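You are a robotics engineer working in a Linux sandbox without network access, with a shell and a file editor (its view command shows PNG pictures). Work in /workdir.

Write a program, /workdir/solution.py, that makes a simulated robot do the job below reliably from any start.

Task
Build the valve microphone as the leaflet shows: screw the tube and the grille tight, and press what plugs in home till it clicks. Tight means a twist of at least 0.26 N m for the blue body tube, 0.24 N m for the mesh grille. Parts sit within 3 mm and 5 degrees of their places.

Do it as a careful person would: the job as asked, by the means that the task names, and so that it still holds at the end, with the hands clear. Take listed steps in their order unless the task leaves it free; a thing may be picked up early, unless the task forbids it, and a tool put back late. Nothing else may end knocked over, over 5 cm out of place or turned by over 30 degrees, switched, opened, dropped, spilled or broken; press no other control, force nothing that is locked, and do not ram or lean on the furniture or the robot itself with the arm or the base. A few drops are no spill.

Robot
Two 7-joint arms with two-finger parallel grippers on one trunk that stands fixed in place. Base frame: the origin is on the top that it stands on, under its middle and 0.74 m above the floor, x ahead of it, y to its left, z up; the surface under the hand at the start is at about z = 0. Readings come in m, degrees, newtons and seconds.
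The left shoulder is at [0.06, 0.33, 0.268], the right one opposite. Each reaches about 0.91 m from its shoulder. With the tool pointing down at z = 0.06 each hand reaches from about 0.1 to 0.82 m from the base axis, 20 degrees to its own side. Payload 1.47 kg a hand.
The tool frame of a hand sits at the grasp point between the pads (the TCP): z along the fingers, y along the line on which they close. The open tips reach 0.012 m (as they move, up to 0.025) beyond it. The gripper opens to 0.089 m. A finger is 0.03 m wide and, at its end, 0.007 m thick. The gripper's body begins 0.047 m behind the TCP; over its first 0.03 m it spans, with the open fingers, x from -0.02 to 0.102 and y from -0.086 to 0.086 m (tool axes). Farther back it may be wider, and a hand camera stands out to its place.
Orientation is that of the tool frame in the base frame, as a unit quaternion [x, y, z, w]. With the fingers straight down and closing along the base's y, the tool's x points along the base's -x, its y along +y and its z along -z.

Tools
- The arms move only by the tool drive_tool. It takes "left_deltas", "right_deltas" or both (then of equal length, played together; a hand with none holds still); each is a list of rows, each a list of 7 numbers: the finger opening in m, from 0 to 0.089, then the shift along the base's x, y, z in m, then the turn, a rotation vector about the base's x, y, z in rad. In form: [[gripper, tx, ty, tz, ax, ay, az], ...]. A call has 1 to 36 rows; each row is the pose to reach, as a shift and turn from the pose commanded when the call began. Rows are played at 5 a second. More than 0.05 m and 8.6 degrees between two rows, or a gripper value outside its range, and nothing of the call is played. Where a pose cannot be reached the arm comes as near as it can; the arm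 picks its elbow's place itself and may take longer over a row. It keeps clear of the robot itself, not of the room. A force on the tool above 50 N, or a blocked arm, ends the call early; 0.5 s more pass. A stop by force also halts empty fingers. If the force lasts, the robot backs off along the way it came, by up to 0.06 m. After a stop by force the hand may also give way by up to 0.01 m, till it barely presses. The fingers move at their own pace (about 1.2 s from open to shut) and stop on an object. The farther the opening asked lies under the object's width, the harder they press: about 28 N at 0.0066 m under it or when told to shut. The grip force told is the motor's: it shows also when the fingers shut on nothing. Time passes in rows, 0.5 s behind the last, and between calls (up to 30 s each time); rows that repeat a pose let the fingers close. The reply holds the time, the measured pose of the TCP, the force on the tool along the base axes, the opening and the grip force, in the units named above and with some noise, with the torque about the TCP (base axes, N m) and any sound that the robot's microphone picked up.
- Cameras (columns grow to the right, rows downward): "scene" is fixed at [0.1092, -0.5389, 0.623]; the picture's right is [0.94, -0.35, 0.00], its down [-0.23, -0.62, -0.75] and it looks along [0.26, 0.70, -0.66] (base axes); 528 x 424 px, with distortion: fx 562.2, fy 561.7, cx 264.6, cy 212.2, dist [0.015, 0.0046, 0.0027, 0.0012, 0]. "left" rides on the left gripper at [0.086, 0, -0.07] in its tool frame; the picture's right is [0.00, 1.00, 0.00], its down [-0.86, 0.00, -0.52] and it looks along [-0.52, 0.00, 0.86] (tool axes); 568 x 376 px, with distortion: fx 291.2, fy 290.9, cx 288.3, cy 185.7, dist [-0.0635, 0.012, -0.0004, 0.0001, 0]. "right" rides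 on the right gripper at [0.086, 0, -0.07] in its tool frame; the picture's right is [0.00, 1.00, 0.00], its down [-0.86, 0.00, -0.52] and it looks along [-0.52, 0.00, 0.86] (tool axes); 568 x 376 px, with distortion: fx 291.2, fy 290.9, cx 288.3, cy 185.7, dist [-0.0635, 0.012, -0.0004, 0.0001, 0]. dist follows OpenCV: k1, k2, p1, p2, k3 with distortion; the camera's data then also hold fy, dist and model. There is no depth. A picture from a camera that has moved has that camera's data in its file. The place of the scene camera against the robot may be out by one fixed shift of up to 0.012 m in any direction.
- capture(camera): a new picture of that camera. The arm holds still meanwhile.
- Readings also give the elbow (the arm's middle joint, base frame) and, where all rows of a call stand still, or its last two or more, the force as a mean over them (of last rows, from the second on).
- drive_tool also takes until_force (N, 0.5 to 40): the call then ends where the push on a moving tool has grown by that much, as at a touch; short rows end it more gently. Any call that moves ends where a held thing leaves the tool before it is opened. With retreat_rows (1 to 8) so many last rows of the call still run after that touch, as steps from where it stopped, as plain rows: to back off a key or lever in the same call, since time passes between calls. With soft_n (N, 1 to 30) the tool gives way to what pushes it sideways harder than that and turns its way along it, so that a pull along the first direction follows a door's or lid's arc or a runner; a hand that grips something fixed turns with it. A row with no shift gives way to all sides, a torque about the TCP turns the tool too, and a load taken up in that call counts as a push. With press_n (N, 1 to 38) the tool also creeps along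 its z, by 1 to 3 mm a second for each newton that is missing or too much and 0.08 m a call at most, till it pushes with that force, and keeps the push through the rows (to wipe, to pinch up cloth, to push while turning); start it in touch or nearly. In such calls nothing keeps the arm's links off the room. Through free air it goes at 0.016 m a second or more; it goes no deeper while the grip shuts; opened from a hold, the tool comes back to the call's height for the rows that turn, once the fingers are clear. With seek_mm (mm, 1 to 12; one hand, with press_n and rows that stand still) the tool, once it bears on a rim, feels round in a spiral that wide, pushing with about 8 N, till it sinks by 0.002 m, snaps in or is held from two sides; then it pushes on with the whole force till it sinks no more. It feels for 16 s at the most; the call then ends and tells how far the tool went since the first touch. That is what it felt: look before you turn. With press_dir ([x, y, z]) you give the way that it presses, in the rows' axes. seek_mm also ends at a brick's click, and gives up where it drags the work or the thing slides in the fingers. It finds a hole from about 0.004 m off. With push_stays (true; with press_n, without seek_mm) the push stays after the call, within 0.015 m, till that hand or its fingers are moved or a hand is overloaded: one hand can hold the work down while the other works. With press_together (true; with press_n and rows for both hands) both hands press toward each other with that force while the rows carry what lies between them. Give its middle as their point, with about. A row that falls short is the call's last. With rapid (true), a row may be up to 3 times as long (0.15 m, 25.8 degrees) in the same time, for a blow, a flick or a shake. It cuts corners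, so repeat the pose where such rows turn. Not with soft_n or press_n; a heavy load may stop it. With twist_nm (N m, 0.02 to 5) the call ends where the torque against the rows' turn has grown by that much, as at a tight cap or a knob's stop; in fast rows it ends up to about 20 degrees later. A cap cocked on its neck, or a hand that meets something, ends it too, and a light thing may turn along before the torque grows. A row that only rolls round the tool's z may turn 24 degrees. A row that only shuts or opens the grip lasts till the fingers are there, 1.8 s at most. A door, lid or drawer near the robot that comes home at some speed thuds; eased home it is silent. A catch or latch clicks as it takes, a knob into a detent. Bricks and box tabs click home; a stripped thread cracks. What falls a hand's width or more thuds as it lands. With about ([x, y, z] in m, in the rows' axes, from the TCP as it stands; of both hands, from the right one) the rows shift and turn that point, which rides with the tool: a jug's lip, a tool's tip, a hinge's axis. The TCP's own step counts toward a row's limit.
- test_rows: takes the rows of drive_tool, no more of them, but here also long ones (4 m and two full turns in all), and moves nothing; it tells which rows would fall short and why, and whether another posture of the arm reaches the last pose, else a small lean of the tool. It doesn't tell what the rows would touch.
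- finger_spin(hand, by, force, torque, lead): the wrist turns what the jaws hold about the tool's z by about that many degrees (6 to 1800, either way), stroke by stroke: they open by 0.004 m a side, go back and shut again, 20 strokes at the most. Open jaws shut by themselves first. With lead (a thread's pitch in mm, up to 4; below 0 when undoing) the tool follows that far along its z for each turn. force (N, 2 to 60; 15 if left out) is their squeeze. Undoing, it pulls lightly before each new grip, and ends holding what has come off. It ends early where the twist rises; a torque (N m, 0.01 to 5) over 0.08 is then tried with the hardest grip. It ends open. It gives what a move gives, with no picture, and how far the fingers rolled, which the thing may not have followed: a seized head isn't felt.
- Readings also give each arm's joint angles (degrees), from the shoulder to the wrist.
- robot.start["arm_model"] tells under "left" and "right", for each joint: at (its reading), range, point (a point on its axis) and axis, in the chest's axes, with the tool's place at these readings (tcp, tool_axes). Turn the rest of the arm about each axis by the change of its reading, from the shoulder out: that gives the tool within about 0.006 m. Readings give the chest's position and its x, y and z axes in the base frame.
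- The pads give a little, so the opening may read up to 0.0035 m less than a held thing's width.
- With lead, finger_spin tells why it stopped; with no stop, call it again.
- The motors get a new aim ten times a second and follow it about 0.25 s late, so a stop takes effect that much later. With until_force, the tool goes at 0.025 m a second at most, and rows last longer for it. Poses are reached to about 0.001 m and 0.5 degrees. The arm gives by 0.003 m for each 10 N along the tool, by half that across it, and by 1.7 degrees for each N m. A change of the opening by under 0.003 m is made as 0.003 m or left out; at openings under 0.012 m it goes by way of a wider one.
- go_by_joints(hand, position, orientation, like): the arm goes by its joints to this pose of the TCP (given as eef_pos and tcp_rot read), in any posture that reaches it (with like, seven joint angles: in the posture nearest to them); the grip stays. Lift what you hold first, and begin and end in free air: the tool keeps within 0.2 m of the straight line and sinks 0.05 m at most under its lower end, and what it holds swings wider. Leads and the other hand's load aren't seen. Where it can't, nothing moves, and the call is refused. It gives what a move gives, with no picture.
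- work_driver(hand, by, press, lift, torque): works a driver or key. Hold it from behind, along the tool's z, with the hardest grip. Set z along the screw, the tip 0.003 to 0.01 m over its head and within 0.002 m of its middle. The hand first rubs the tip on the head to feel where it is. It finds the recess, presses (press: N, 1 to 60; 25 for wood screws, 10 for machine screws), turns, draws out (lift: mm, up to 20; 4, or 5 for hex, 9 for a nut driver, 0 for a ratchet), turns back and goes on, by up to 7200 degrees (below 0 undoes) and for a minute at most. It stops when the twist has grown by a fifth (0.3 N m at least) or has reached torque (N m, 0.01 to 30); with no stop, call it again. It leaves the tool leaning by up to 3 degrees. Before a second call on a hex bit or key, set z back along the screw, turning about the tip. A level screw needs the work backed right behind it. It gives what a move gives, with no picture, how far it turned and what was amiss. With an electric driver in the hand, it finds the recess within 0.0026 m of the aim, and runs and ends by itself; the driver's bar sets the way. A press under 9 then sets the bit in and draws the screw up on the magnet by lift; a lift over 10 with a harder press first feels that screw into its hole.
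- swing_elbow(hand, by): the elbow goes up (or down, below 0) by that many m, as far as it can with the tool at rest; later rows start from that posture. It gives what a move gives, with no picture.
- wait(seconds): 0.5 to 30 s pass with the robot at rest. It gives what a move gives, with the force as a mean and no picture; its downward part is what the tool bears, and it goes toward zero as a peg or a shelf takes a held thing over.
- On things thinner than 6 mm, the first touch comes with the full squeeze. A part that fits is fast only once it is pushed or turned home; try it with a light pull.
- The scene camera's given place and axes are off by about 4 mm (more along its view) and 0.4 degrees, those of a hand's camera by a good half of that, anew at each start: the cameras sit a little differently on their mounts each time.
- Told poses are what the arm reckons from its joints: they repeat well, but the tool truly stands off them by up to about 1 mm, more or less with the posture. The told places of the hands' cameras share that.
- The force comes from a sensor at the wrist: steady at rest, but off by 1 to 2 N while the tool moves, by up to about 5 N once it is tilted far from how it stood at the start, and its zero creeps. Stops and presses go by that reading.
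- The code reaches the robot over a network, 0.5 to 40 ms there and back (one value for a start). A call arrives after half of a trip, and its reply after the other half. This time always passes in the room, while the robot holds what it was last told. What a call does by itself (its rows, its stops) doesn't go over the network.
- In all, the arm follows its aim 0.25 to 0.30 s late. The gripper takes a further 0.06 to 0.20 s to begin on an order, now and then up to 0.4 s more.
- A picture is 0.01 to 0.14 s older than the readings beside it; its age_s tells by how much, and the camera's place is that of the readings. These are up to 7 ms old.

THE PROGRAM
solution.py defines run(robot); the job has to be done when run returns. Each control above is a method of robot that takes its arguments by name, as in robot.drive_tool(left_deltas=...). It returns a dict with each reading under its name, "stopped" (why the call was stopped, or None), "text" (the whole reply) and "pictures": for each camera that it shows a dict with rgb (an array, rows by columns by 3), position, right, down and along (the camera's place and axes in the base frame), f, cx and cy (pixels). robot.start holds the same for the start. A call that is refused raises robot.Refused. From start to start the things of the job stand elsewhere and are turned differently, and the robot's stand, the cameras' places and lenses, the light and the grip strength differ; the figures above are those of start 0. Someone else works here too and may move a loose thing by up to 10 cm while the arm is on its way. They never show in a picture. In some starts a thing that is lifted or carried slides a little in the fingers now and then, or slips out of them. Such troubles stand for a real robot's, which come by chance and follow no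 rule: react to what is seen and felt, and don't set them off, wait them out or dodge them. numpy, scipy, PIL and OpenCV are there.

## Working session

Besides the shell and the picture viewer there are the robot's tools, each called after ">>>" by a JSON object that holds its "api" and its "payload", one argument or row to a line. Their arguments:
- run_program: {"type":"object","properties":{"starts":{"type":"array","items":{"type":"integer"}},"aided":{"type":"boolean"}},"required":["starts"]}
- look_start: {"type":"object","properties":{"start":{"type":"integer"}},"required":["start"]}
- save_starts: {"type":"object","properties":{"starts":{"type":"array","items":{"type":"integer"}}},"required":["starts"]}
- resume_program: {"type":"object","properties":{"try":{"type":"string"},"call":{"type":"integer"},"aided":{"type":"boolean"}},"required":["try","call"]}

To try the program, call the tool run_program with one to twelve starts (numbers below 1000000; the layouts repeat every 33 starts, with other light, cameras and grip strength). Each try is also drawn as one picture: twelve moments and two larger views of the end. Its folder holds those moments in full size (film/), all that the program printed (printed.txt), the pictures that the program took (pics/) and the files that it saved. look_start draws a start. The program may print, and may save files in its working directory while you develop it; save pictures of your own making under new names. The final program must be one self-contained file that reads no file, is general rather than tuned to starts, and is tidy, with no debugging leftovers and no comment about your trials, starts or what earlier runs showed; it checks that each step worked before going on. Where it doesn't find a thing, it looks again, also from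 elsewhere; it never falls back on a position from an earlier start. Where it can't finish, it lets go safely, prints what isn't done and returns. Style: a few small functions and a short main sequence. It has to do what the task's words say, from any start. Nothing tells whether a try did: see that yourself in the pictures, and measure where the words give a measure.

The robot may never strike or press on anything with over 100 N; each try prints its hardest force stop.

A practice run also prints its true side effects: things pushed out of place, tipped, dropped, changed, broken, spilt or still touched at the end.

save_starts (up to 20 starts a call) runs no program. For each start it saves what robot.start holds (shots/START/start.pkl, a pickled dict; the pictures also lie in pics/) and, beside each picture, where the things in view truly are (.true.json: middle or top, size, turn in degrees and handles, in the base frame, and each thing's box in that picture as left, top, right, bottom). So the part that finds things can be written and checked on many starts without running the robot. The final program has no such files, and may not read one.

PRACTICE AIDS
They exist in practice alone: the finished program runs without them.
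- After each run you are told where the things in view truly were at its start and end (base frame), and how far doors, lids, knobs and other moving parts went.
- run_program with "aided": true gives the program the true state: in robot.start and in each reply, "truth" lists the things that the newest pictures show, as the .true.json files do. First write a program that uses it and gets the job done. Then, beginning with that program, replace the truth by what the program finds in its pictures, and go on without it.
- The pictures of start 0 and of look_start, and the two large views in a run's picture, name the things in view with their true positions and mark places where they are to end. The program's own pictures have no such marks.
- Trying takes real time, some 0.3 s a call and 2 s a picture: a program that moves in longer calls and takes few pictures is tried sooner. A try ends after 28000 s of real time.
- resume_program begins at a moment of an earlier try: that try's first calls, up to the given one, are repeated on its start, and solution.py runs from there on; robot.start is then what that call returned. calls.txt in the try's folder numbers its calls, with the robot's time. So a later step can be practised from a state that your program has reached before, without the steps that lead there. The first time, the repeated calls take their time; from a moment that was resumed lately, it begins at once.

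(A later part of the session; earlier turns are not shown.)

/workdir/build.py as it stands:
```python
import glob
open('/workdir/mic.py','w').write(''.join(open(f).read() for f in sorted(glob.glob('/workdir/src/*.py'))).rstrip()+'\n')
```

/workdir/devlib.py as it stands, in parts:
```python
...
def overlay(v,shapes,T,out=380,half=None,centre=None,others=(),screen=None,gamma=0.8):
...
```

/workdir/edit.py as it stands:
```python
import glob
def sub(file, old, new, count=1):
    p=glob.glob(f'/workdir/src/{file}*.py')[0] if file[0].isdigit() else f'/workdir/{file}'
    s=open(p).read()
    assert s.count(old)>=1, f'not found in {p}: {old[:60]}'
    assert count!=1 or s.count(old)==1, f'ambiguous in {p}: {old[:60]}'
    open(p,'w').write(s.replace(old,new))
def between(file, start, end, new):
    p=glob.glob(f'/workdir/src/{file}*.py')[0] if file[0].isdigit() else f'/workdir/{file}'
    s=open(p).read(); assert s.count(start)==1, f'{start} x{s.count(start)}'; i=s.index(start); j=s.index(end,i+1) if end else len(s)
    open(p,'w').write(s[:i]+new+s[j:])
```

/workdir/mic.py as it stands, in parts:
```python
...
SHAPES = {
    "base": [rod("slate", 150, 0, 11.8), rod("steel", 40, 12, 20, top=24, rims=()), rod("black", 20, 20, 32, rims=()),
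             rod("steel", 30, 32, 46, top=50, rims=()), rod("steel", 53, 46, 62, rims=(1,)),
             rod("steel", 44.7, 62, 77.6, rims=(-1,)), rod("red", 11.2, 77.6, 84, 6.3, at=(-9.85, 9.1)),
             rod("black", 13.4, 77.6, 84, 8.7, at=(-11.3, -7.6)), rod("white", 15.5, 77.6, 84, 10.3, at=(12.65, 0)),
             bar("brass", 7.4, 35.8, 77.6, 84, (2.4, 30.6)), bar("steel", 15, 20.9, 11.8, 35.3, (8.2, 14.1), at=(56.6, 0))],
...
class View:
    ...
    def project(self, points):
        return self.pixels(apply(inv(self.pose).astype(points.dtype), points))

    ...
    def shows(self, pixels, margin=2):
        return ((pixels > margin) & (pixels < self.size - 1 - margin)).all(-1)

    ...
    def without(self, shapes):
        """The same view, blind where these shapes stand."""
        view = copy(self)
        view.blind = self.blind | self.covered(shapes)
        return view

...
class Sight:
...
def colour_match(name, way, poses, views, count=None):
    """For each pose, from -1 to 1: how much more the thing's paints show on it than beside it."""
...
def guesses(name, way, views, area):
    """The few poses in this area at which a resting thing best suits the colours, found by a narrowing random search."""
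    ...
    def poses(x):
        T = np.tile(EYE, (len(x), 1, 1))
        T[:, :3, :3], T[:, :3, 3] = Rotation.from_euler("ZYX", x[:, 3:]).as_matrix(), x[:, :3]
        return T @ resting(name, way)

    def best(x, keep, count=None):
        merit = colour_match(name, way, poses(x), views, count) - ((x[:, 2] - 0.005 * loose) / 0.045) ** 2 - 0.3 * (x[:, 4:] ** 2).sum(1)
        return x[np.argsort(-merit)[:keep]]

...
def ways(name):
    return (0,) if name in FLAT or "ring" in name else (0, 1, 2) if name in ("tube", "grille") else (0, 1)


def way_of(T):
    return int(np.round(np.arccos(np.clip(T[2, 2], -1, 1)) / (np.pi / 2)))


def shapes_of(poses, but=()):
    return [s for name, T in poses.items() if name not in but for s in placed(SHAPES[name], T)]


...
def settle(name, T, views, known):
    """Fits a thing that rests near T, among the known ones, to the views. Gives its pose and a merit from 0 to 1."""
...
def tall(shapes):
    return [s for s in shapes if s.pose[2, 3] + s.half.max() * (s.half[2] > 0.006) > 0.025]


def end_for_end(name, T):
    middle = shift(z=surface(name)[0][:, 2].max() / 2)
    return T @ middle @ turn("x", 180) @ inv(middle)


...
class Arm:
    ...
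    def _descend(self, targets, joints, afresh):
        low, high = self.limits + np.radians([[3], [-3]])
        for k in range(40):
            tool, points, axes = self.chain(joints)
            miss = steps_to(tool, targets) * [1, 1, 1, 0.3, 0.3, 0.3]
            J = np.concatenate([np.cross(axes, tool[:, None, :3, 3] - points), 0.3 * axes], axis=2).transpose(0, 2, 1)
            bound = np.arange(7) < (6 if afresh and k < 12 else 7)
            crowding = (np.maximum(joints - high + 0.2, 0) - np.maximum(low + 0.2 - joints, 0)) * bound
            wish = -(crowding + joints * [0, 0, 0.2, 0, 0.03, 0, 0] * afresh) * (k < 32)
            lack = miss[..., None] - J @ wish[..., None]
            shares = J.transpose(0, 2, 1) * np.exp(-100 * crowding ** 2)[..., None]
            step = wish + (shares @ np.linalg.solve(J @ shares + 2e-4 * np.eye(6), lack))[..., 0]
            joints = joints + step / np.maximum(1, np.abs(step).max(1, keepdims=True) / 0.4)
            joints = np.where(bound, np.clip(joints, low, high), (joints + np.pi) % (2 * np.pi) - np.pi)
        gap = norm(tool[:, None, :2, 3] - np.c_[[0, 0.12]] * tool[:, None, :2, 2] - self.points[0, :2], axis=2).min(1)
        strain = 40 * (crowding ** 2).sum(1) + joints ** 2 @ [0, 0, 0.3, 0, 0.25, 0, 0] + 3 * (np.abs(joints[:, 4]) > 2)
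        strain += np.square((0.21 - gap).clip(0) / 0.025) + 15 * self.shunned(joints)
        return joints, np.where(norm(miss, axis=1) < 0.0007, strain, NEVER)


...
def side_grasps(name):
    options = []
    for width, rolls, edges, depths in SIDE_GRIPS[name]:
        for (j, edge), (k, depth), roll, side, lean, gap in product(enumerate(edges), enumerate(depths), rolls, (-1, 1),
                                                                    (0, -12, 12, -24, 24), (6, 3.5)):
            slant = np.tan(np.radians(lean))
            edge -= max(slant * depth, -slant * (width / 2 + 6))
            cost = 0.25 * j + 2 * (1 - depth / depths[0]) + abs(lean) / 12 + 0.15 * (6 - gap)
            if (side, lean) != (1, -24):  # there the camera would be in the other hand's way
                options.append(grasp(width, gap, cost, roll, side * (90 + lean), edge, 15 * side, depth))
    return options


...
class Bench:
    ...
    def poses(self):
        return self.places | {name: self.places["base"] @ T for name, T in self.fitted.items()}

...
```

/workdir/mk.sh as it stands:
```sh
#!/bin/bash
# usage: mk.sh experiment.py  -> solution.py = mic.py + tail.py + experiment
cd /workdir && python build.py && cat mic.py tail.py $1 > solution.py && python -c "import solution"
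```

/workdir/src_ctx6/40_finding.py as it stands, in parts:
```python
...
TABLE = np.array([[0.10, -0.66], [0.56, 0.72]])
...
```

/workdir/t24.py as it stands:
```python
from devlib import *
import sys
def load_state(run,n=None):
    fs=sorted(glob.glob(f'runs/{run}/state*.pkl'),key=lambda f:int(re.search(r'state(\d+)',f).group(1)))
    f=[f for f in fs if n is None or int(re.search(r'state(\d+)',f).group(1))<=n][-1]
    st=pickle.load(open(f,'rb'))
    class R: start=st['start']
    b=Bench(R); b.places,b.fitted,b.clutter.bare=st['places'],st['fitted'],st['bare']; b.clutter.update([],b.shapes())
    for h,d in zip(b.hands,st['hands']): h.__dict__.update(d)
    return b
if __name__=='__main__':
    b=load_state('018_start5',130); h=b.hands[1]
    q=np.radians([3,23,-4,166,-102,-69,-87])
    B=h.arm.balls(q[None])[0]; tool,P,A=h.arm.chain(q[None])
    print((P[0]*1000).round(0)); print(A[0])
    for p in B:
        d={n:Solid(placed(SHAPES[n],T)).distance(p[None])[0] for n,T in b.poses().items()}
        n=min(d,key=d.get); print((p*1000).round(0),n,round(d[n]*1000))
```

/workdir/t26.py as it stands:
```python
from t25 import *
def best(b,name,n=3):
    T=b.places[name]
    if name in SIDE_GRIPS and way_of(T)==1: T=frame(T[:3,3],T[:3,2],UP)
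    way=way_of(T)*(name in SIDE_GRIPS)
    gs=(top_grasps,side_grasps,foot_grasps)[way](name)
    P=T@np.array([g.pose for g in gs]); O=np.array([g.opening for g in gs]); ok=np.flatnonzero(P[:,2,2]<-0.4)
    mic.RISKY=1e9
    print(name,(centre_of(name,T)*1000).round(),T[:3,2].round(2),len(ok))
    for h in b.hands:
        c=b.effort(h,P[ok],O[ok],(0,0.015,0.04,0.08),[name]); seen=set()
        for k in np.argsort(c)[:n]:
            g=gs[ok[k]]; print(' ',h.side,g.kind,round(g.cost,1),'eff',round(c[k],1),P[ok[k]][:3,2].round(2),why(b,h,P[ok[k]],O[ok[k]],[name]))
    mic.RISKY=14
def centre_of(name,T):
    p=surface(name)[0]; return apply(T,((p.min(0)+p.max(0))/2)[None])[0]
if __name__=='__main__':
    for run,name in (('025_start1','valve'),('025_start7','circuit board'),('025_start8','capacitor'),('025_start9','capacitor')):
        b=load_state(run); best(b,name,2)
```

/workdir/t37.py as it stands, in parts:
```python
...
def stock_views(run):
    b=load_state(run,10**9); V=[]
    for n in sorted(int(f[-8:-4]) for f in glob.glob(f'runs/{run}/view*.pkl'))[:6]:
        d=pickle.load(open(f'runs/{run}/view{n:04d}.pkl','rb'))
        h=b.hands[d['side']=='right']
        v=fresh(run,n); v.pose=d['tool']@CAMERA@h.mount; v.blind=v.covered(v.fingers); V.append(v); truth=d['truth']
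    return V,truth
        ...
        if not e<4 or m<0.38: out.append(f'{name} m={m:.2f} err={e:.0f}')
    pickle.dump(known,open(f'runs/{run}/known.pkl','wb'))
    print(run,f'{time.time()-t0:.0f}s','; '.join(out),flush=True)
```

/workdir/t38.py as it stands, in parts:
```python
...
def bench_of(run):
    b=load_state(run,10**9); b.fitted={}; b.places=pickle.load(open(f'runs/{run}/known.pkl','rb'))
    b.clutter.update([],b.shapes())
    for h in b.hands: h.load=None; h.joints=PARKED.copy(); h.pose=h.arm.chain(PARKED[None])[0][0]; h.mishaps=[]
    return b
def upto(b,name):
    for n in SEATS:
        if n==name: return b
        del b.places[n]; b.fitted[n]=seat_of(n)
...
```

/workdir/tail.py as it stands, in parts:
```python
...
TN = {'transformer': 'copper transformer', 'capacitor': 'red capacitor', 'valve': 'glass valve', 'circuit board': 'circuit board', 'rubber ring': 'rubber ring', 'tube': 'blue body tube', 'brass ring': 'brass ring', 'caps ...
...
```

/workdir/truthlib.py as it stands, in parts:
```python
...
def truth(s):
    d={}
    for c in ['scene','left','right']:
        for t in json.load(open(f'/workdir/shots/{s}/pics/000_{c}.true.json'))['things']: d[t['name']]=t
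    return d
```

```bash
cd /workdir && export OMP_NUM_THREADS=1 OPENBLAS_NUM_THREADS=1 && cat t25.py | head -24; cat > t55.py <<'EOF'
from t38 import *
for a in sys.argv[1:]:
    run,name=a.split(':'); name=name.replace('_',' '); b=upto(bench_of(run),name); print(run,'base',(b.places['base'][:2,3]*1000).round()); best(b,name,2)
EOF
python t55.py 029_start4:transformer 031_start15:grille 033_start19:capacitor 033_start18:grille 2>&1 | cut -c1-220
```

```text
from t24 import *
import mic
def why(b,h,pose,opening,but,backs=(0,0.015,0.04,0.08),way=None):
    j,c=h.arm.solve(pose[None]); pts,m=cloud(round(opening/MM)); out=[f'strain {c[0]:.1f}']
    things={n:Solid(placed(SHAPES[n],T)).distance for n,T in b.poses().items() if n not in but}
    things.update(table=lambda p:p[...,2],clutter=b.clutter.distance,mast=Solid(MAST).distance)
    P=np.concatenate([apply(backed(pose,k,way),pts) for k in backs])+[0,0,0.0025]; M=np.tile(m,len(backs)); B=h.arm.balls(j)[0]
    for n,f in things.items():
        d=f(P); k=crowding(d[None],M)[0]; a=crowding(f(B)[None]-0.048,0.035)[0]
        if k>0.3: out.append(f'{n} {k:.1f} at {(pts[(d/M).argmin()%len(pts)]*1000).round()}')
        if a>0.3: out.append(f'{n}/arm {a:.1f}')
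    return '; '.join(out)
def best_grasps(b,name,n=6):
    mic.RISKY=1e9
    T=b.places[name]; gs=top_grasps(name); P=T@np.array([g.pose for g in gs]); O=np.array([g.opening for g in gs]); ok=np.flatnonzero(P[:,2,2]<-0.4)
    for h in b.hands:
        c=b.effort(h,P[ok],O[ok],(0,0.015,0.04,0.08),[name]); seen=set()
        for k in ok[np.argsort(c)]:
            if gs[k].kind not in seen and len(seen)<n: seen.add(gs[k].kind); print(h.side,gs[k].kind,round(gs[k].cost,1),why(b,h,P[k],O[k],[name]))
if __name__=='__main__':
    b=load_state('021')
    for n in ('transformer','capacitor','valve'): del b.places[n]
    print(b.places['circuit board']); best_grasps(b,'circuit board',4)
    v=rview('021',sorted(int(f[-8:-4]) for f in glob.glob('runs/021*/view*.pkl'))[4])
029_start4 base [265. 183.]
transformer [172. 356.  16.] [ 0.14  0.99 -0.04] 1458
  left (13.9, -66) 3.9 eff 18.8 [-0.3  -0.4  -0.87] strain 18.4
  left (13.9, -66) 3.4 eff 19.3 [-0.3  -0.4  -0.87] strain 18.5
  right (13.9, 90) 1.6 eff 27.7 [-0.5   0.04 -0.87] strain 0.1; beige board 17.3 at [13. 16. 25.]
  right (13.9, -90) 1.6 eff 27.7 [-0.5   0.04 -0.87] strain 0.1; beige board 17.3 at [-13. -16.  25.]
031_start15 base [239. -35.]
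grille [ 318. -320.   36.] [0.12 0.99 0.01] 1458
  left (54, -66) 3.3 eff 9.7 [-0.05 -0.39 -0.92] strain 0.0; pop screen 9.3 at [ 17. -62. -25.]; post 7.6 at [-28. -52. -80.]
  left (54, -78) 2.5 eff 10.3 [-0.02 -0.19 -0.98] strain 0.0; pop screen 8.4 at [ 17. -62. -25.]; post 4.7 at [-38. -42. -80.]
  right (54, -78) 2.5 eff 9.5 [-0.02 -0.19 -0.98] strain 1.2; pop screen 8.4 at [ 17. -62. -25.]; post 4.7 at [-38. -42. -80.]
  right (54, 78) 2.5 eff 9.5 [-0.02 -0.19 -0.98] strain 1.2; pop screen 8.4 at [-17.  62. -25.]; post 4.7 at [ 38.  42. -80.]
033_start19 base [245. 217.]
capacitor [199. 370.   6.] [-0.   -1.    0.04] 1458
  left (10.5, -90) 1.4 eff 11.1 [-0.   -0.04 -1.  ] strain 11.0
  left (10.5, -90) 1.8 eff 11.1 [-0.   -0.04 -1.  ] strain 11.0
  right (10.5, -66) 2.4 eff 19.7 [-0.24  0.37 -0.9 ] strain 0.1; table 2.6 at [-13.  17.  25.]
  right (10.5, -66) 2.8 eff 19.7 [-0.24  0.37 -0.9 ] strain 0.1; table 1.2 at [-13.  15.  25.]
033_start18 base [ 358. -158.]
grille [ 331. -461.   35.] [-0.16  0.99 -0.03] 1458
  left (54, -78) 2.5 eff 100.0 [-0.21 -0.27 -0.94] strain 100.0; pop screen 46.9 at [-13. -33.  13.]; post 0.5 at [-59.  -9. -90.]
  left (54, -78) 2.9 eff 100.0 [-0.21 -0.27 -0.94] strain 100.0; pop screen 46.9 at [ -8. -31.   7.]; post 0.5 at [-59.  -9. -90.]
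  right (54, -90) 1.7 eff 9.8 [ 0.7   0.1  -0.71] strain 1.1; purple board 3.6 at [-13.  36.  21.]; pop screen 8.1 at [ 13. -36.  21.]
  right (54, 90) 1.7 eff 9.8 [ 0.7   0.1  -0.71] strain 1.2; purple board 3.6 at [ 13. -36.  21.]; pop screen 8.1 at [-13.  36.  21.]
```

```bash
cd /workdir && export OMP_NUM_THREADS=1 OPENBLAS_NUM_THREADS=1 && python - <<'EOF'
from edit import *
sub('50','np.square((0.21 - gap).clip(0) / 0.025)','np.clip((0.21 - gap) / 0.025, 0, 2) ** 2')
sub('55','''(0, -12, 12, -24, 24), (6, 3.5)):''','''(0, -12, 12, -24, 24), (6, 3.5, 2.2)):''')
sub('55','''abs(lean) / 12 + 0.15 * (6 - gap)''','''abs(lean) / 12 + 0.15 * (6 - gap) + 1.5 * (gap < 3)''')
EOF
python build.py; cat > t56.py <<'EOF'
from t37 import *
run,name=sys.argv[1],sys.argv[2].replace('_',' '); V,truth=stock_views(run); known=pickle.load(open(f'runs/{run}/known.pkl','rb')); T=known[name]
print(truth[TN[name]], centre_of(name,T), T[:3,2])
V=[v for v in V if v.shows(v.project(centre_of(name,T)[None]),5)[0]]
for U in (T,end_for_end(name,T)):
    R,m=settle(name,U,V,known); print(m,centre_of(name,R),R[:3,2],colour_match(name,way_of(R),R[None],V))
cv2.imwrite('v/a.png',np.hstack([overlay(v,SHAPES[name],T,420,60,centre_of(name,T)) for v in V]))
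EOF
python t56.py 031_start11 grille
```

```text
{'name': 'mesh grille', 'centre': [0.301, -0.565, 0.027], 'size': [0.054, 0.054, 0.066], 'yaw': 117.0, 'tilt': 90, 'foot_top_z': [0.0, 0.054]} [ 0.3  -0.56  0.04] [0.16 0.03 0.99]
0.44154955673385105 [ 0.3  -0.56  0.04] [0.15 0.02 0.99] [0.52]
0.3235901071045187 [ 0.3  -0.56  0.03] [-0.19 -0.15 -0.97] [0.33]
```

View /workdir/v/a.png

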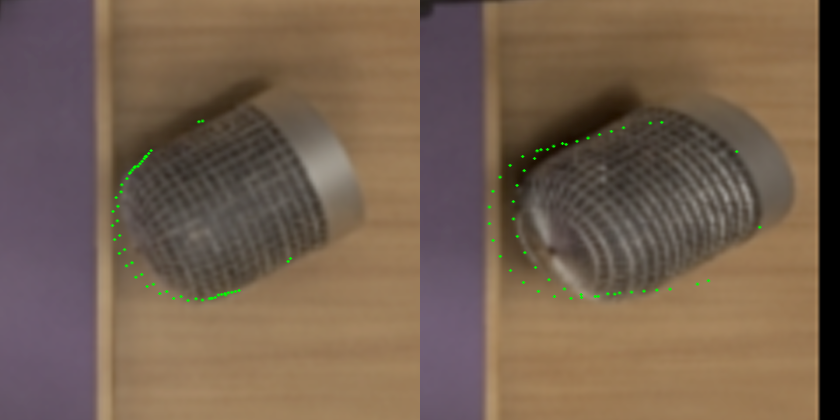

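```bash
cd /workdir && export OMP_NUM_THREADS=1 OPENBLAS_NUM_THREADS=1 && cat > t57.py <<'EOF'
from t37 import *
run,name=sys.argv[1],sys.argv[2].replace('_',' '); V,truth=stock_views(run); known=pickle.load(open(f'runs/{run}/known.pkl','rb')); T=known.pop(name)
c=np.array(truth[TN[name]]['centre'])
V=[view.without(tall(shapes_of(known,[name]))) for view in V]
for rep in range(2):
  for way in ways(name):
    for T in guesses(name,way,V,TABLE):
        if norm(centre_of(name,T)-c)<0.03:
            out=[f'way {way} match {colour_match(name,way,T[None],V)[0]:.2f}']
            for U in (T,end_for_end(name,T)):
                R,m=settle(name,U,V,known); out.append(f'm={m:.2f} err={norm(centre_of(name,R)-c)*1000:.0f} {R[:3,2]} cm={colour_match(name,way_of(R),R[None],V)[0]:.2f}')
            print(*out,sep=' | ')
EOF
python t57.py 031_start11 grille
```

```text
way 0 match 0.57 | m=0.42 err=15 [0.1  0.28 0.95] cm=0.54 | m=0.30 err=10 [-0.21 -0.18 -0.96] cm=0.31
way 1 match 0.69 | m=0.41 err=2 [ 0.44 -0.9   0.04] cm=0.64 | m=0.58 err=1 [-0.44  0.9  -0.01] cm=0.59
way 2 match 0.45 | m=0.24 err=12 [ 0.15 -0.13 -0.98] cm=0.19 | m=0.24 err=13 [-0.08 -0.01  1.  ] cm=0.33
way 0 match 0.57 | m=0.41 err=12 [0.11 0.19 0.98] cm=0.52 | m=0.28 err=10 [-0.22 -0.19 -0.96] cm=0.31
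way 1 match 0.69 | m=0.35 err=9 [ 0.38 -0.9   0.22] cm=0.64 | m=0.58 err=1 [-0.45  0.89 -0.01] cm=0.59
way 2 match 0.47 | m=0.24 err=13 [ 0.04  0.   -1.  ] cm=0.24 | m=0.29 err=12 [0.04 0.13 0.99] cm=0.39
```

```bash
cd /workdir && export OMP_NUM_THREADS=1 OPENBLAS_NUM_THREADS=1 && python - <<'EOF'
from edit import *
between('40','        poses = [T for match, T in options[:4]','    return max(results','''        poses = [T for match, T in options[:4] if match > options[0][0] - 0.25]
        poses += [end_for_end(name, T) for T in poses[:3] if 2 - way_of(T) in ways(name)] + [known.get(name), *hints]
        results += [settle(name, T, views, known) for T in poses if T is not None]
''')
EOF
python build.py; (python t37.py 033_start18 033_start21 033_start1 > o1.txt 2>&1 &) ; python t37.py 031_start11 031_start15 031_start13 031_start16 031_start22 029_start7 029_start4; sleep 20; cat o1.txt
```

```text
029_start4 37s 
029_start7 33s [valve holder 0.50 there]
031_start11 32s [post holder 0.52 there]
031_start13 35s 
031_start15 40s 
031_start16 40s 
031_start22 39s 
033_start1 37s [post holder 0.54 there]
033_start12 29s [post holder 0.54 there]
033_start14 34s 
033_start18 31s [pop screen holder 0.49 there]; [post holder 0.51 there]
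033_start18 37s [pop screen holder 0.49 there]; [post holder 0.51 there]
033_start19 43s transformer m=0.65 err=4
033_start21 33s [post holder 0.52 there]; [circuit board holder 0.22 empty]
```

```bash
cd /workdir && ./mk.sh e5.py && cat e5.py
```

```text
def run(robot):
    bench = begin(robot, RESUME)
    for name in SKIP:
        SEATS.pop(name)
    try:
        for name in SEATS:
            if name not in bench.fitted:
                checkpoint(name)
                persist(bench, fit_part, name)
                if name in THREADED:
                    checkpoint('tighten')
                    persist(bench, tighten, name)
        for hand in bench.hands:
            bench.park(hand)
        print('finished', SPY.count, 'calls', round(time.process_time()), 's cpu')
    except Exception:
        print(traceback.format_exc()[-700:] if not isinstance(sys.exc_info()[1], Trouble) else sys.exc_info()[1])


RESUME = None
SKIP = []
```

>>> {"api": "run_program", "payload": {
  "starts": [1,3,12,14,18,19,20,21,0,5],
  "aided": true
}}

```text
start 1: the program ran to its end; ended at 2041 s after 1219 calls; force stops 0; side effects: none; picture: runs/034_start1/film.png
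truly, at the start (base frame, m): microphone base middle [0.364, 0.062, 0.042], turned 3.0 degrees; rubber ring middle [0.421, 0.279, 0.011], turned 2.0 degrees; brass ring middle [0.259, -0.096, 0.013], turned -95.0 degrees; copper transformer middle [0.297, 0.257, 0.016], turned 121.0 degrees; red capacitor middle [0.405, 0.218, 0.014], turned -60.0 degrees; glass valve middle [0.258, 0.415, 0.008], turned 124.0 degrees; circuit board middle [0.336, 0.173, 0.009], turned 63.0 degrees; blue body tube middle [0.437, -0.121, 0.031], turned -74.0 degrees; gold capsule middle [0.323, -0.201, 0.015], turned -178.0 degrees; mesh grille middle [0.332, -0.382, 0.027], turned -60.0 degrees; metal post middle [0.37, -0.197, 0.072], turned -90.0 degrees; pop screen middle [0.37, -0.28, 0.062], turned -90.0 degrees; microphone leaflet middle [0.598, -0.003, 0.133], turned -91.0 degrees; purple parts board middle [0.31, -0.205, 0.017], turned -90.0 degrees; beige parts board middle [0.31, 0.285, 0.011], turned -90.0 degrees; cassette case middle [0.663, -0.304, 0.026], turned -93.0 degrees
truly, at the end (base frame, m): microphone base middle [0.362, 0.064, 0.042], turned -1.0 degrees; rubber ring middle [0.362, 0.063, 0.065], turned 125.0 degrees; brass ring middle [0.362, 0.064, 0.152], turned 142.0 degrees; blue body tube middle [0.362, 0.064, 0.117], turned 147.0 degrees; mesh grille middle [0.362, 0.064, 0.189], turned 129.0 degrees; metal post middle [0.361, 0.008, 0.077], turned 179.0 degrees; pop screen middle [0.361, 0.008, 0.177], turned -1.0 degrees; grey basket middle [0.225, 0.772, 0.035], turned -90.0 degrees; cream basket middle [0.622, 0.65, 0.04], turned -90.0 degrees; teal t-shirt middle [0.614, 0.532, 0.048], its own corners (two of the hem, then the upper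 outer ends) [[0.52, 0.524, 0.008], [0.625, 0.551, 0.006], [0.533, 0.403, 0.016], [0.545, 0.592, 0.005]], the middle of its top edge [0.725, 0.5, 0.009], 12% lying open
circuit board: the circuit board slipped from the fingers
finished 1216 calls 314 s cpu

start 3: the program ran to its end; ended at 1966 s after 1173 calls; force stops 0; side effects: none; picture: runs/034_start3/film.png
truly, at the start (base frame, m): microphone base middle [0.224, -0.049, 0.042], turned -34.0 degrees; rubber ring middle [0.328, 0.199, 0.013], turned -90.0 degrees; brass ring middle [0.254, -0.203, 0.013], turned -90.0 degrees; copper transformer middle [0.457, 0.247, 0.007], turned 158.0 degrees; red capacitor middle [0.234, 0.107, 0.014], turned -113.0 degrees; glass valve middle [0.261, 0.341, 0.008], turned -98.0 degrees; circuit board middle [0.424, 0.14, 0.009], turned 176.0 degrees; blue body tube middle [0.393, -0.061, 0.026], turned -130.0 degrees; gold capsule middle [0.272, -0.336, 0.015], turned 123.0 degrees; mesh grille middle [0.271, -0.496, 0.027], turned -102.0 degrees; metal post middle [0.37, -0.297, 0.072], turned -90.0 degrees; pop screen middle [0.37, -0.38, 0.062], turned -90.0 degrees; microphone leaflet middle [0.596, 0.016, 0.133], turned -88.0 degrees; beige parts board middle [0.31, 0.185, 0.011], turned -90.0 degrees; purple parts board middle [0.31, -0.305, 0.017], turned -90.0 degrees
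truly, at the end (base frame, m): microphone base middle [0.224, -0.05, 0.042], turned -36.0 degrees; rubber ring middle [0.224, -0.05, 0.065], turned 44.0 degrees; brass ring middle [0.224, -0.05, 0.152], turned -102.0 degrees; blue body tube middle [0.224, -0.05, 0.117], turned -21.0 degrees; mesh grille middle [0.224, -0.05, 0.189], turned 7.0 degrees; metal post middle [0.191, -0.095, 0.077], turned 143.0 degrees; pop screen middle [0.191, -0.095, 0.177], turned 144.0 degrees; grey basket middle [0.225, 0.672, 0.035], turned -90.0 degrees; stage towel middle [0.11, 0.655, 0.027], its own corners [[0.086, 0.719, 0.007], [0.243, 0.678, 0.015], [0.226, 0.546, 0.007], [0.01, 0.564, 0.06]], 35% lying open; red t-shirt middle [0.626, 0.684, 0.05], its own corners (two of the hem, then the upper outer ends) [[0.725, 0.64, 0.006], [0.692, 0.659, 0.005], [0.723, 0.723, 0.034], [0.722, 0.709, 0.008]], the middle of its top edge [0.567, 0.705, 0.083], 12% lying open
finished 1164 calls 303 s cpu

start 12: the program ran to its end; ended at 1700 s after 1026 calls; force stops 0; side effects: none; picture: runs/034_start12/film.png
truly, at the start (base frame, m): microphone base middle [0.273, 0.142, 0.042], turned -1.0 degrees; rubber ring middle [0.376, 0.396, 0.013], turned -25.0 degrees; brass ring middle [0.25, -0.03, 0.013], turned -90.0 degrees; copper transformer middle [0.409, 0.463, 0.016], turned 173.0 degrees; red capacitor middle [0.435, 0.5, 0.005], turned 69.0 degrees; glass valve middle [0.253, 0.486, 0.017], turned -6.0 degrees; circuit board middle [0.424, 0.244, 0.004], turned -75.0 degrees; blue body tube middle [0.418, 0.159, 0.026], turned 108.0 degrees; gold capsule middle [0.324, -0.247, 0.011], turned 174.0 degrees; mesh grille middle [0.283,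 -0.114, 0.036], turned -64.0 degrees; metal post middle [0.37, -0.097, 0.072], turned -90.0 degrees; pop screen middle [0.37, -0.18, 0.062], turned -90.0 degrees; microphone leaflet middle [0.623, 0.105, 0.133], turned -89.0 degrees; beige parts board middle [0.31, 0.385, 0.011], turned -90.0 degrees; purple parts board middle [0.31, -0.105, 0.017], turned -90.0 degrees; teal t-shirt middle [0.614, 0.633, 0.048], its own corners (two of the hem, then the upper outer ends) [[0.52, 0.624, 0.008], [0.624, 0.652, 0.006], [0.533, 0.504, 0.016], [0.545, 0.692, 0.005]], the middle of its top edge [0.724, 0.6, 0.009], 12% lying open
truly, at the end (base frame, m): microphone base middle [0.272, 0.142, 0.042], turned -2.0 degrees; rubber ring middle [0.272, 0.142, 0.065], turned 16.0 degrees; brass ring middle [0.272, 0.143, 0.152], turned -27.0 degrees; blue body tube middle [0.272, 0.142, 0.117], turned -18.0 degrees; mesh grille middle [0.272, 0.142, 0.189], turned -113.0 degrees; metal post middle [0.27, 0.087, 0.077], turned 179.0 degrees; pop screen middle [0.27, 0.087, 0.177], turned -2.0 degrees; yellow sock middle [0.353, 0.791, 0.021], its own corners (two of the hem, then the upper outer ends) [[0.285, 0.766, 0.005], [0.371, 0.755, 0.026], [0.366, 0.804, 0.006], [0.38, 0.849, 0.009]], the middle of its top edge [0.324, 0.822, 0.03], 32% lying open; grey basket middle [0.225, 0.872, 0.035], turned -90.0 degrees; yellow sock middle [0.354, 0.942, 0.026], its own corners (two of the hem, then the upper outer ends) [[0.314, 0.897, 0.005], [0.361, 0.982, 0.015], [0.341, 1.006, 0.006], [0.399, 0.985, 0.01]], the middle of its top edge [0.377, 0.908, 0.023], 28% lying open; stage towel middle [0.109, 0.855, 0.027], its own corners [[0.086, 0.919, 0.007], [0.243, 0.878, 0.015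], [0.226, 0.746, 0.007], [0.01, 0.764, 0.06]], 35% lying open; teal t-shirt middle [0.614, 0.633, 0.048], its own corners (two of the hem, then the upper outer ends) [[0.52, 0.624, 0.008], [0.624, 0.652, 0.006], [0.533, 0.504, 0.016], [0.545, 0.692, 0.005]], the middle of its top edge [0.724, 0.6, 0.009], 12% lying open; cream basket middle [0.622, 0.75, 0.04], turned -90.0 degrees; red t-shirt middle [0.626, 0.884, 0.05], its own corners (two of the hem, then the upper outer ends) [[0.724, 0.841, 0.006], [0.692, 0.86, 0.005], [0.722, 0.924, 0.034], [0.722, 0.909, 0.008]], the middle of its top edge [0.567, 0.905, 0.083], 12% lying open
finished 1022 calls 216 s cpu

start 14: the program ran to its end; ended at 2035 s after 1241 calls; force stops 0; side effects: none; picture: runs/034_start14/film.png
truly, at the start (base frame, m): microphone base middle [0.25, -0.037, 0.042], turned -24.0 degrees; rubber ring middle [0.414, 0.07, 0.009], turned -178.0 degrees; brass ring middle [0.25, -0.23, 0.013], turned -90.0 degrees; copper transformer middle [0.256, 0.152, 0.016], turned 143.0 degrees; red capacitor middle [0.295, 0.261, 0.015], turned -176.0 degrees; glass valve middle [0.257, 0.272, 0.017], turned 16.0 degrees; circuit board middle [0.396, 0.131, 0.013], turned -24.0 degrees; blue body tube middle [0.395, -0.241, 0.035], turned -90.0 degrees; gold capsule middle [0.301, -0.328, 0.015], turned -87.0 degrees; mesh grille middle [0.298, -0.497, 0.033], turned -112.0 degrees; metal post middle [0.37, -0.297, 0.072], turned -90.0 degrees; pop screen middle [0.37, -0.38, 0.062], turned -90.0 degrees; purple parts board middle [0.31, -0.305, 0.017], turned -90.0 degrees; microphone leaflet middle [0.616, -0.111, 0.133], turned -90.0 degrees; cassette case middle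 [0.663, -0.404, 0.026], turned -93.0 degrees; beige parts board middle [0.31, 0.185, 0.011], turned -90.0 degrees
truly, at the end (base frame, m): microphone base middle [0.25, -0.037, 0.042], turned -28.0 degrees; rubber ring middle [0.25, -0.036, 0.065], turned 29.0 degrees; brass ring middle [0.249, -0.037, 0.152], turned 117.0 degrees; blue body tube middle [0.25, -0.037, 0.117], turned 66.0 degrees; mesh grille middle [0.25, -0.037, 0.189], turned 104.0 degrees; metal post middle [0.421, -0.002, 0.063], turned -73.0 degrees; pop screen middle [0.37, -0.38, 0.062], turned -90.0 degrees; beige parts board middle [0.31, 0.185, 0.011], turned -90.0 degrees; microphone leaflet middle [0.616, -0.111, 0.133], turned -90.0 degrees
post: the post did not click home
post: the post did not click home
post: the post is not where it was
post: no hand reaches the post
gave up on the post

start 18: the program ran to its end; ended at 882 s after 522 calls; force stops 0; side effects: none; picture: runs/034_start18/film.png
truly, at the start (base frame, m): microphone base middle [0.359, -0.158, 0.042], turned -23.0 degrees; rubber ring middle [0.408, -0.008, 0.01], turned 81.0 degrees; brass ring middle [0.325, -0.333, 0.013], turned 30.0 degrees; copper transformer middle [0.331, 0.048, 0.016], turned 90.0 degrees; red capacitor middle [0.186, 0.031, 0.005], turned 136.0 degrees; glass valve middle [0.263, 0.209, 0.008], turned 161.0 degrees; circuit board middle [0.23, 0.028, 0.016], turned -33.0 degrees; blue body tube middle [0.431, -0.309, 0.031], turned -47.0 degrees; gold capsule middle [0.25, -0.41, 0.03], turned -90.0 degrees; mesh grille middle [0.331, -0.46, 0.035], turned 10.0 degrees; metal post middle [0.37, -0.397, 0.072], turned -90.0 degrees; pop screen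 middle [0.37, -0.48, 0.062], turned -90.0 degrees; microphone leaflet middle [0.613, -0.128, 0.133], turned -90.0 degrees; beige parts board middle [0.31, 0.085, 0.011], turned -90.0 degrees; purple parts board middle [0.31, -0.405, 0.017], turned -90.0 degrees; cassette case middle [0.663, -0.504, 0.026], turned -93.0 degrees
truly, at the end (base frame, m): microphone base middle [0.358, -0.158, 0.042], turned -23.0 degrees; rubber ring middle [0.408, -0.008, 0.01], turned 81.0 degrees; brass ring middle [0.325, -0.333, 0.013], turned 30.0 degrees; copper transformer middle [0.356, -0.145, 0.092], turned -137.0 degrees; red capacitor middle [0.37, -0.153, 0.099], turned 1.0 degrees; glass valve middle [0.353, -0.17, 0.105], turned -130.0 degrees; circuit board middle [0.358, -0.158, 0.125], turned -23.0 degrees; blue body tube middle [0.431, -0.309, 0.031], turned -47.0 degrees; gold capsule middle [0.25, -0.41, 0.03], turned -90.0 degrees; mesh grille middle [0.331, -0.46, 0.035], turned 10.0 degrees; metal post middle [0.37, -0.397, 0.072], turned -90.0 degrees; pop screen middle [0.37, -0.48, 0.062], turned -90.0 degrees; beige parts board middle [0.31, 0.085, 0.011], turned -90.0 degrees; teal t-shirt middle [0.614, 0.333, 0.048], its own corners (two of the hem, then the upper outer ends) [[0.52, 0.324, 0.008], [0.624, 0.352, 0.006], [0.533, 0.204, 0.016], [0.545, 0.392, 0.005]], the middle of its top edge [0.724, 0.3, 0.009], 12% lying open; microphone leaflet middle [0.613, -0.128, 0.133], turned -90.0 degrees
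circuit board: the left arm has no room for its way
circuit board: the left arm has no room for its way
h
    hand = next((hand for hand in bench.hands if hand.load), None) or pick(bench, name, fitting)
                                                                      ~~~~^^^^^^^^^^^^^^^^^^^^^^
  File "solution.py", line 1527, in pick
    choice = close_in(bench, name, fitting) or close_in(bench, name, fitting)
             ~~~~~~~~^^^^^^^^^^^^^^^^^^^^^^
  File "solution.py", line 1505, in close_in
    hand, grasp = choose_grasp(bench, name, bench.hands, fitting)
                  ~~~~~~~~~~~~^^^^^^^^^^^^^^^^^^^^^^^^^^^^^^^^^^^
  File "solution.py", line 1399, in choose_grasp
    T = as_grasped(name, bench.places[name])
                         ~~~~~~~~~~~~^^^^^^
KeyError: 'circuit board'

start 19: the program ran to its end; ended at 896 s after 534 calls; force stops 0; side effects: mk coil is still touched; picture: runs/034_start19/film.png
truly, at the start (base frame, m): microphone base middle [0.245, 0.218, 0.042], turned -95.0 degrees; rubber ring middle [0.384, 0.459, 0.013], turned 24.0 degrees; brass ring middle [0.233, 0.08, 0.01], turned -154.0 degrees; copper transformer middle [0.29, 0.541, 0.012], turned 99.0 degrees; glass valve middle [0.245, 0.592, 0.008], turned 156.0 degrees; circuit board middle [0.369, 0.515, 0.013], turned 81.0 degrees; blue body tube middle [0.333, 0.065, 0.035], turned 64.0 degrees; gold capsule middle [0.32, -0.164, 0.015], turned -161.0 degrees; mesh grille middle [0.284, -0.078, 0.036], turned -91.0 degrees; metal post middle [0.37, -0.047, 0.072], turned -90.0 degrees; pop screen middle [0.37, -0.13, 0.062], turned -90.0 degrees; beige parts board middle [0.327, 0.43, 0.011], turned -86.0 degrees; purple parts board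 middle [0.31, -0.055, 0.017], turned -90.0 degrees; microphone leaflet middle [0.594, 0.212, 0.133], turned -79.0 degrees; teal t-shirt middle [0.614, 0.682, 0.048], its own corners (two of the hem, then the upper outer ends) [[0.52, 0.674, 0.008], [0.625, 0.701, 0.006], [0.534, 0.553, 0.016], [0.545, 0.742, 0.005]], the middle of its top edge [0.725, 0.65, 0.009], 12% lying open; yellow sock middle [0.353, 0.84, 0.021], its own corners (two of the hem, then the upper outer ends) [[0.286, 0.816, 0.005], [0.371, 0.805, 0.026], [0.366, 0.854, 0.006], [0.381, 0.899, 0.009]], the middle of its top edge [0.325, 0.872, 0.03], 32% lying open
truly, at the end (base frame, m): microphone base middle [0.244, 0.218, 0.042], turned -95.0 degrees; rubber ring middle [0.384, 0.459, 0.013], turned 24.0 degrees; brass ring middle [0.233, 0.08, 0.01], turned -154.0 degrees; copper transformer middle [0.256, 0.224, 0.099], turned -83.0 degrees; red capacitor middle [0.198, 0.371, 0.006], turned -91.0 degrees; glass valve middle [0.245, 0.592, 0.008], turned 156.0 degrees; circuit board middle [0.369, 0.515, 0.013], turned 81.0 degrees; blue body tube middle [0.333, 0.065, 0.035], turned 64.0 degrees; gold capsule middle [0.32, -0.164, 0.015], turned -161.0 degrees; mesh grille middle [0.284, -0.078, 0.036], turned -91.0 degrees; metal post middle [0.37, -0.047, 0.072], turned -90.0 degrees; pop screen middle [0.37, -0.13, 0.062], turned -90.0 degrees; beige parts board middle [0.327, 0.43, 0.011], turned -86.0 degrees; microphone leaflet middle [0.594, 0.212, 0.133], turned -79.0 degrees; purple parts board middle [0.31, -0.055, 0.017], turned -90.0 degrees
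transformer: the transformer did not click home
transformer: the transformer did not click home
transformer: the transformer did not go in
transformer: the transformer did not click home
gave up on the transformer

start 20: the program ran to its end; ended at 953 s after 567 calls; force stops 0; side effects: none; picture: runs/034_start20/film.png
truly, at the start (base frame, m): microphone base middle [0.212, 0.221, 0.042], turned 175.0 degrees; rubber ring middle [0.305, 0.51, 0.013], turned 83.0 degrees; brass ring middle [0.362, 0.115, 0.004], turned 11.0 degrees; copper transformer middle [0.308, 0.422, 0.016], turned 83.0 degrees; red capacitor middle [0.316, 0.341, 0.014], turned 104.0 degrees; glass valve middle [0.215, 0.581, 0.008], turned -156.0 degrees; circuit board middle [0.376, 0.494, 0.009], turned 147.0 degrees; blue body tube middle [0.203, 0.064, 0.035], turned 15.0 degrees; gold capsule middle [0.282, -0.128, 0.015], turned 168.0 degrees; metal post middle [0.32, -0.047, 0.072], turned -90.0 degrees; pop screen middle [0.32, -0.13, 0.062], turned -90.0 degrees; microphone leaflet middle [0.556, 0.21, 0.133], turned -86.0 degrees; cassette case middle [0.613, -0.154, 0.026], turned -93.0 degrees; teal t-shirt middle [0.564, 0.682, 0.048], its own corners (two of the hem, then the upper outer ends) [[0.47, 0.674, 0.008], [0.575, 0.701, 0.006], [0.484, 0.553, 0.016], [0.495, 0.742, 0.005]], the middle of its top edge [0.675, 0.65, 0.009], 12% lying open; beige parts board middle [0.26, 0.435, 0.011], turned -90.0 degrees; purple parts board middle [0.26, -0.055, 0.017], turned -90.0 degrees
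truly, at the end (base frame, m): microphone base middle [0.212, 0.221, 0.042], turned 175.0 degrees; rubber ring middle [0.305, 0.51, 0.013], turned 83.0 degrees; brass ring middle [0.362, 0.115, 0.004], turned 11.0 degrees; red capacitor middle [0.202, 0.212, 0.099], turned -144.0 degrees; glass valve middle [0.213, 0.234, 0.105], turned -150.0 degrees; circuit board middle [0.248, 0.207, 0.018], turned -50.0 degrees; blue body tube middle [0.203, 0.064, 0.035], turned 15.0 degrees; gold capsule middle [0.282, -0.128, 0.015], turned 168.0 degrees; mesh grille middle [0.2, -0.135, 0.042], turned -90.0 degrees; metal post middle [0.32, -0.047, 0.072], turned -90.0 degrees; pop screen middle [0.32, -0.13, 0.062], turned -90.0 degrees; beige parts board middle [0.26, 0.435, 0.011], turned -90.0 degrees; microphone leaflet middle [0.556, 0.21, 0.133], turned -86.0 degrees; purple parts board middle [0.26, -0.055, 0.017], turned -90.0 degrees
capacitor: the capacitor did not click home
capacitor: the capacitor slipped from the fingers
circuit board: the left arm was stopped on its way
circuit board: the left hand met something on its way
circuit board: the left hand met something on its way
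circuit board: the left hand met something on its way
gave up on the circuit board

start 21: the program ran to its end; ended at 2464 s after 1468 calls; force stops 0; side effects: none; picture: runs/034_start21/film.png
truly, at the start (base frame, m): microphone base middle [0.275, -0.139, 0.042], turned -93.0 degrees; rubber ring middle [0.398, 0.029, 0.013], turned -156.0 degrees; brass ring middle [0.422, -0.169, 0.004], turned 61.0 degrees; copper transformer middle [0.365, 0.179, 0.016], turned -46.0 degrees; red capacitor middle [0.335, 0.025, 0.014], turned -33.0 degrees; glass valve middle [0.248, 0.208, 0.008], turned 110.0 degrees; circuit board middle [0.424, 0.113, 0.008], turned 174.0 degrees; blue body tube middle [0.343, -0.304, 0.035], turned 111.0 degrees; gold capsule middle [0.305, -0.569, 0.006], turned -119.0 degrees; mesh grille middle [0.301, -0.418, 0.036], turned 110.0 degrees; metal post middle [0.37, -0.397, 0.072], turned -90.0 degrees; pop screen middle [0.37, -0.48, 0.062], turned -90.0 degrees; microphone leaflet middle [0.594, -0.072, 0.133], turned -87.0 degrees; beige parts board middle [0.31, 0.085, 0.011], turned -90.0 degrees; purple parts board middle [0.31, -0.405, 0.017], turned -90.0 degrees; teal t-shirt middle [0.614, 0.332, 0.048], its own corners (two of the hem, then the upper outer ends) [[0.52, 0.324, 0.008], [0.625, 0.351, 0.006], [0.533, 0.203, 0.016], [0.545, 0.392, 0.005]], the middle of its top edge [0.724, 0.3, 0.009], 12% lying open
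truly, at the end (base frame, m): microphone base middle [0.273, -0.137, 0.042], turned -96.0 degrees; rubber ring middle [0.272, -0.138, 0.065], turned 104.0 degrees; brass ring middle [0.274, -0.138, 0.152], turned -124.0 degrees; blue body tube middle [0.273, -0.137, 0.117], turned 170.0 degrees; mesh grille middle [0.273, -0.137, 0.189], turned 108.0 degrees; metal post middle [0.217, -0.132, 0.077], turned 84.0 degrees; pop screen middle [0.217, -0.132, 0.177], turned -94.0 degrees
circuit board: the fingers did not close on the circuit board as they should
grille: the right arm finds no way
grille: the right arm has no room for its way
finished 1459 calls 363 s cpu

start 0: the program ran to its end; ended at 1737 s after 1047 calls; force stops 0; side effects: none; picture: runs/034_start0/film.png
truly, at the start (base frame, m): microphone base middle [0.232, 0.176, 0.042], turned 75.0 degrees; rubber ring middle [0.344, 0.457, 0.013], turned 27.0 degrees; brass ring middle [0.282, 0.014, 0.013], turned 2.0 degrees; copper transformer middle [0.288, 0.342, 0.016], turned 74.0 degrees; red capacitor middle [0.413, 0.397, 0.014], turned 138.0 degrees; glass valve middle [0.265, 0.497, 0.037], turned -94.0 degrees; circuit board middle [0.344, 0.532, 0.011], turned -149.0 degrees; blue body tube middle [0.427, 0.061, 0.033], turned -21.0 degrees; gold capsule middle [0.25, -0.06, 0.03], turned -90.0 degrees; mesh grille middle [0.297, -0.133, 0.036], turned 119.0 degrees; metal post middle [0.37, -0.047, 0.072], turned -90.0 degrees; pop screen middle [0.37, -0.13, 0.062], turned -90.0 degrees; purple parts board middle [0.31, -0.055, 0.017], turned -90.0 degrees; microphone leaflet middle [0.606, 0.234, 0.133], turned -87.0 degrees; beige parts board middle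 [0.321, 0.433, 0.011], turned -94.0 degrees; teal t-shirt middle [0.614, 0.683, 0.048], its own corners (two of the hem, then the upper outer ends) [[0.52, 0.674, 0.008], [0.624, 0.702, 0.006], [0.533, 0.554, 0.016], [0.545, 0.742, 0.005]], the middle of its top edge [0.724, 0.65, 0.009], 12% lying open
truly, at the end (base frame, m): microphone base middle [0.232, 0.176, 0.042], turned 69.0 degrees; rubber ring middle [0.231, 0.176, 0.065], turned 14.0 degrees; blue body tube middle [0.232, 0.176, 0.117], turned -176.0 degrees; mesh grille middle [0.232, 0.176, 0.189], turned -146.0 degrees; metal post middle [0.284, 0.156, 0.077], turned -111.0 degrees; pop screen middle [0.284, 0.156, 0.177], turned 70.0 degrees; grey basket middle [0.225, 0.922, 0.035], turned -90.0 degrees; yellow sock middle [0.354, 0.992, 0.026], its own corners (two of the hem, then the upper outer ends) [[0.314, 0.947, 0.005], [0.361, 1.032, 0.015], [0.341, 1.056, 0.006], [0.399, 1.035, 0.01]], the middle of its top edge [0.377, 0.958, 0.023], 28% lying open; stage towel middle [0.109, 0.905, 0.027], its own corners [[0.086, 0.969, 0.007], [0.243, 0.928, 0.015], [0.226, 0.796, 0.007], [0.01, 0.814, 0.06]], 35% lying open; beige parts board middle [0.321, 0.433, 0.011], turned -94.0 degrees
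valve: no hand reaches the valve
finished 1044 calls 258 s cpu

start 5: the program ran to its end; ended at 2284 s after 1353 calls; force stops 1, the hardest at 50 N; side effects: none; picture: runs/034_start5/film.png
truly, at the start (base frame, m): microphone base middle [0.263, 0.0, 0.042], turned 121.0 degrees; rubber ring middle [0.314, 0.293, 0.013], turned -123.0 degrees; brass ring middle [0.2, -0.18, 0.013], turned -90.0 degrees; copper transformer middle [0.349, 0.22, 0.016], turned 44.0 degrees; red capacitor middle [0.332, 0.173, 0.014], turned 166.0 degrees; glass valve middle [0.218, 0.314, 0.017], turned -165.0 degrees; circuit board middle [0.265, 0.176, 0.013], turned -26.0 degrees; blue body tube middle [0.32, -0.18, 0.057], turned -90.0 degrees; gold capsule middle [0.273, -0.345, 0.015], turned -15.0 degrees; mesh grille middle [0.22, -0.412, 0.03], turned -107.0 degrees; metal post middle [0.32, -0.247, 0.072], turned -90.0 degrees; pop screen middle [0.32, -0.33, 0.062], turned -90.0 degrees; microphone leaflet middle [0.495, -0.02, 0.133], turned -86.0 degrees; purple parts board middle [0.26, -0.255, 0.017], turned -90.0 degrees; beige parts board middle [0.26, 0.235, 0.011], turned -90.0 degrees; cassette case middle [0.613, -0.354, 0.026], turned -93.0 degrees
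truly, at the end (base frame, m): microphone base middle [0.262, 0.0, 0.042], turned 118.0 degrees; rubber ring middle [0.261, -0.001, 0.065], turned 171.0 degrees; brass ring middle [0.261, -0.001, 0.152], turned 34.0 degrees; blue body tube middle [0.262, 0.0, 0.117], turned -70.0 degrees; mesh grille middle [0.262, 0.0, 0.189], turned -126.0 degrees; metal post middle [0.311, 0.026, 0.077], turned -63.0 degrees; pop screen middle [0.311, 0.026, 0.177], turned 117.0 degrees; cream basket middle [0.572, 0.6, 0.04], turned -90.0 degrees; teal t-shirt middle [0.564, 0.482, 0.048], its own corners (two of the hem, then the upper outer ends) [[0.47, 0.474, 0.008], [0.575, 0.501, 0.006], [0.483, 0.353, 0.016], [0.495, 0.542, 0.005]], the middle of its top edge [0.675, 0.45, 0.009], 12% lying open
capsule: the fingers did not close on the capsule as they should
pop screen: the pop screen did not go in
finished 1352 calls 322 s cpu
```

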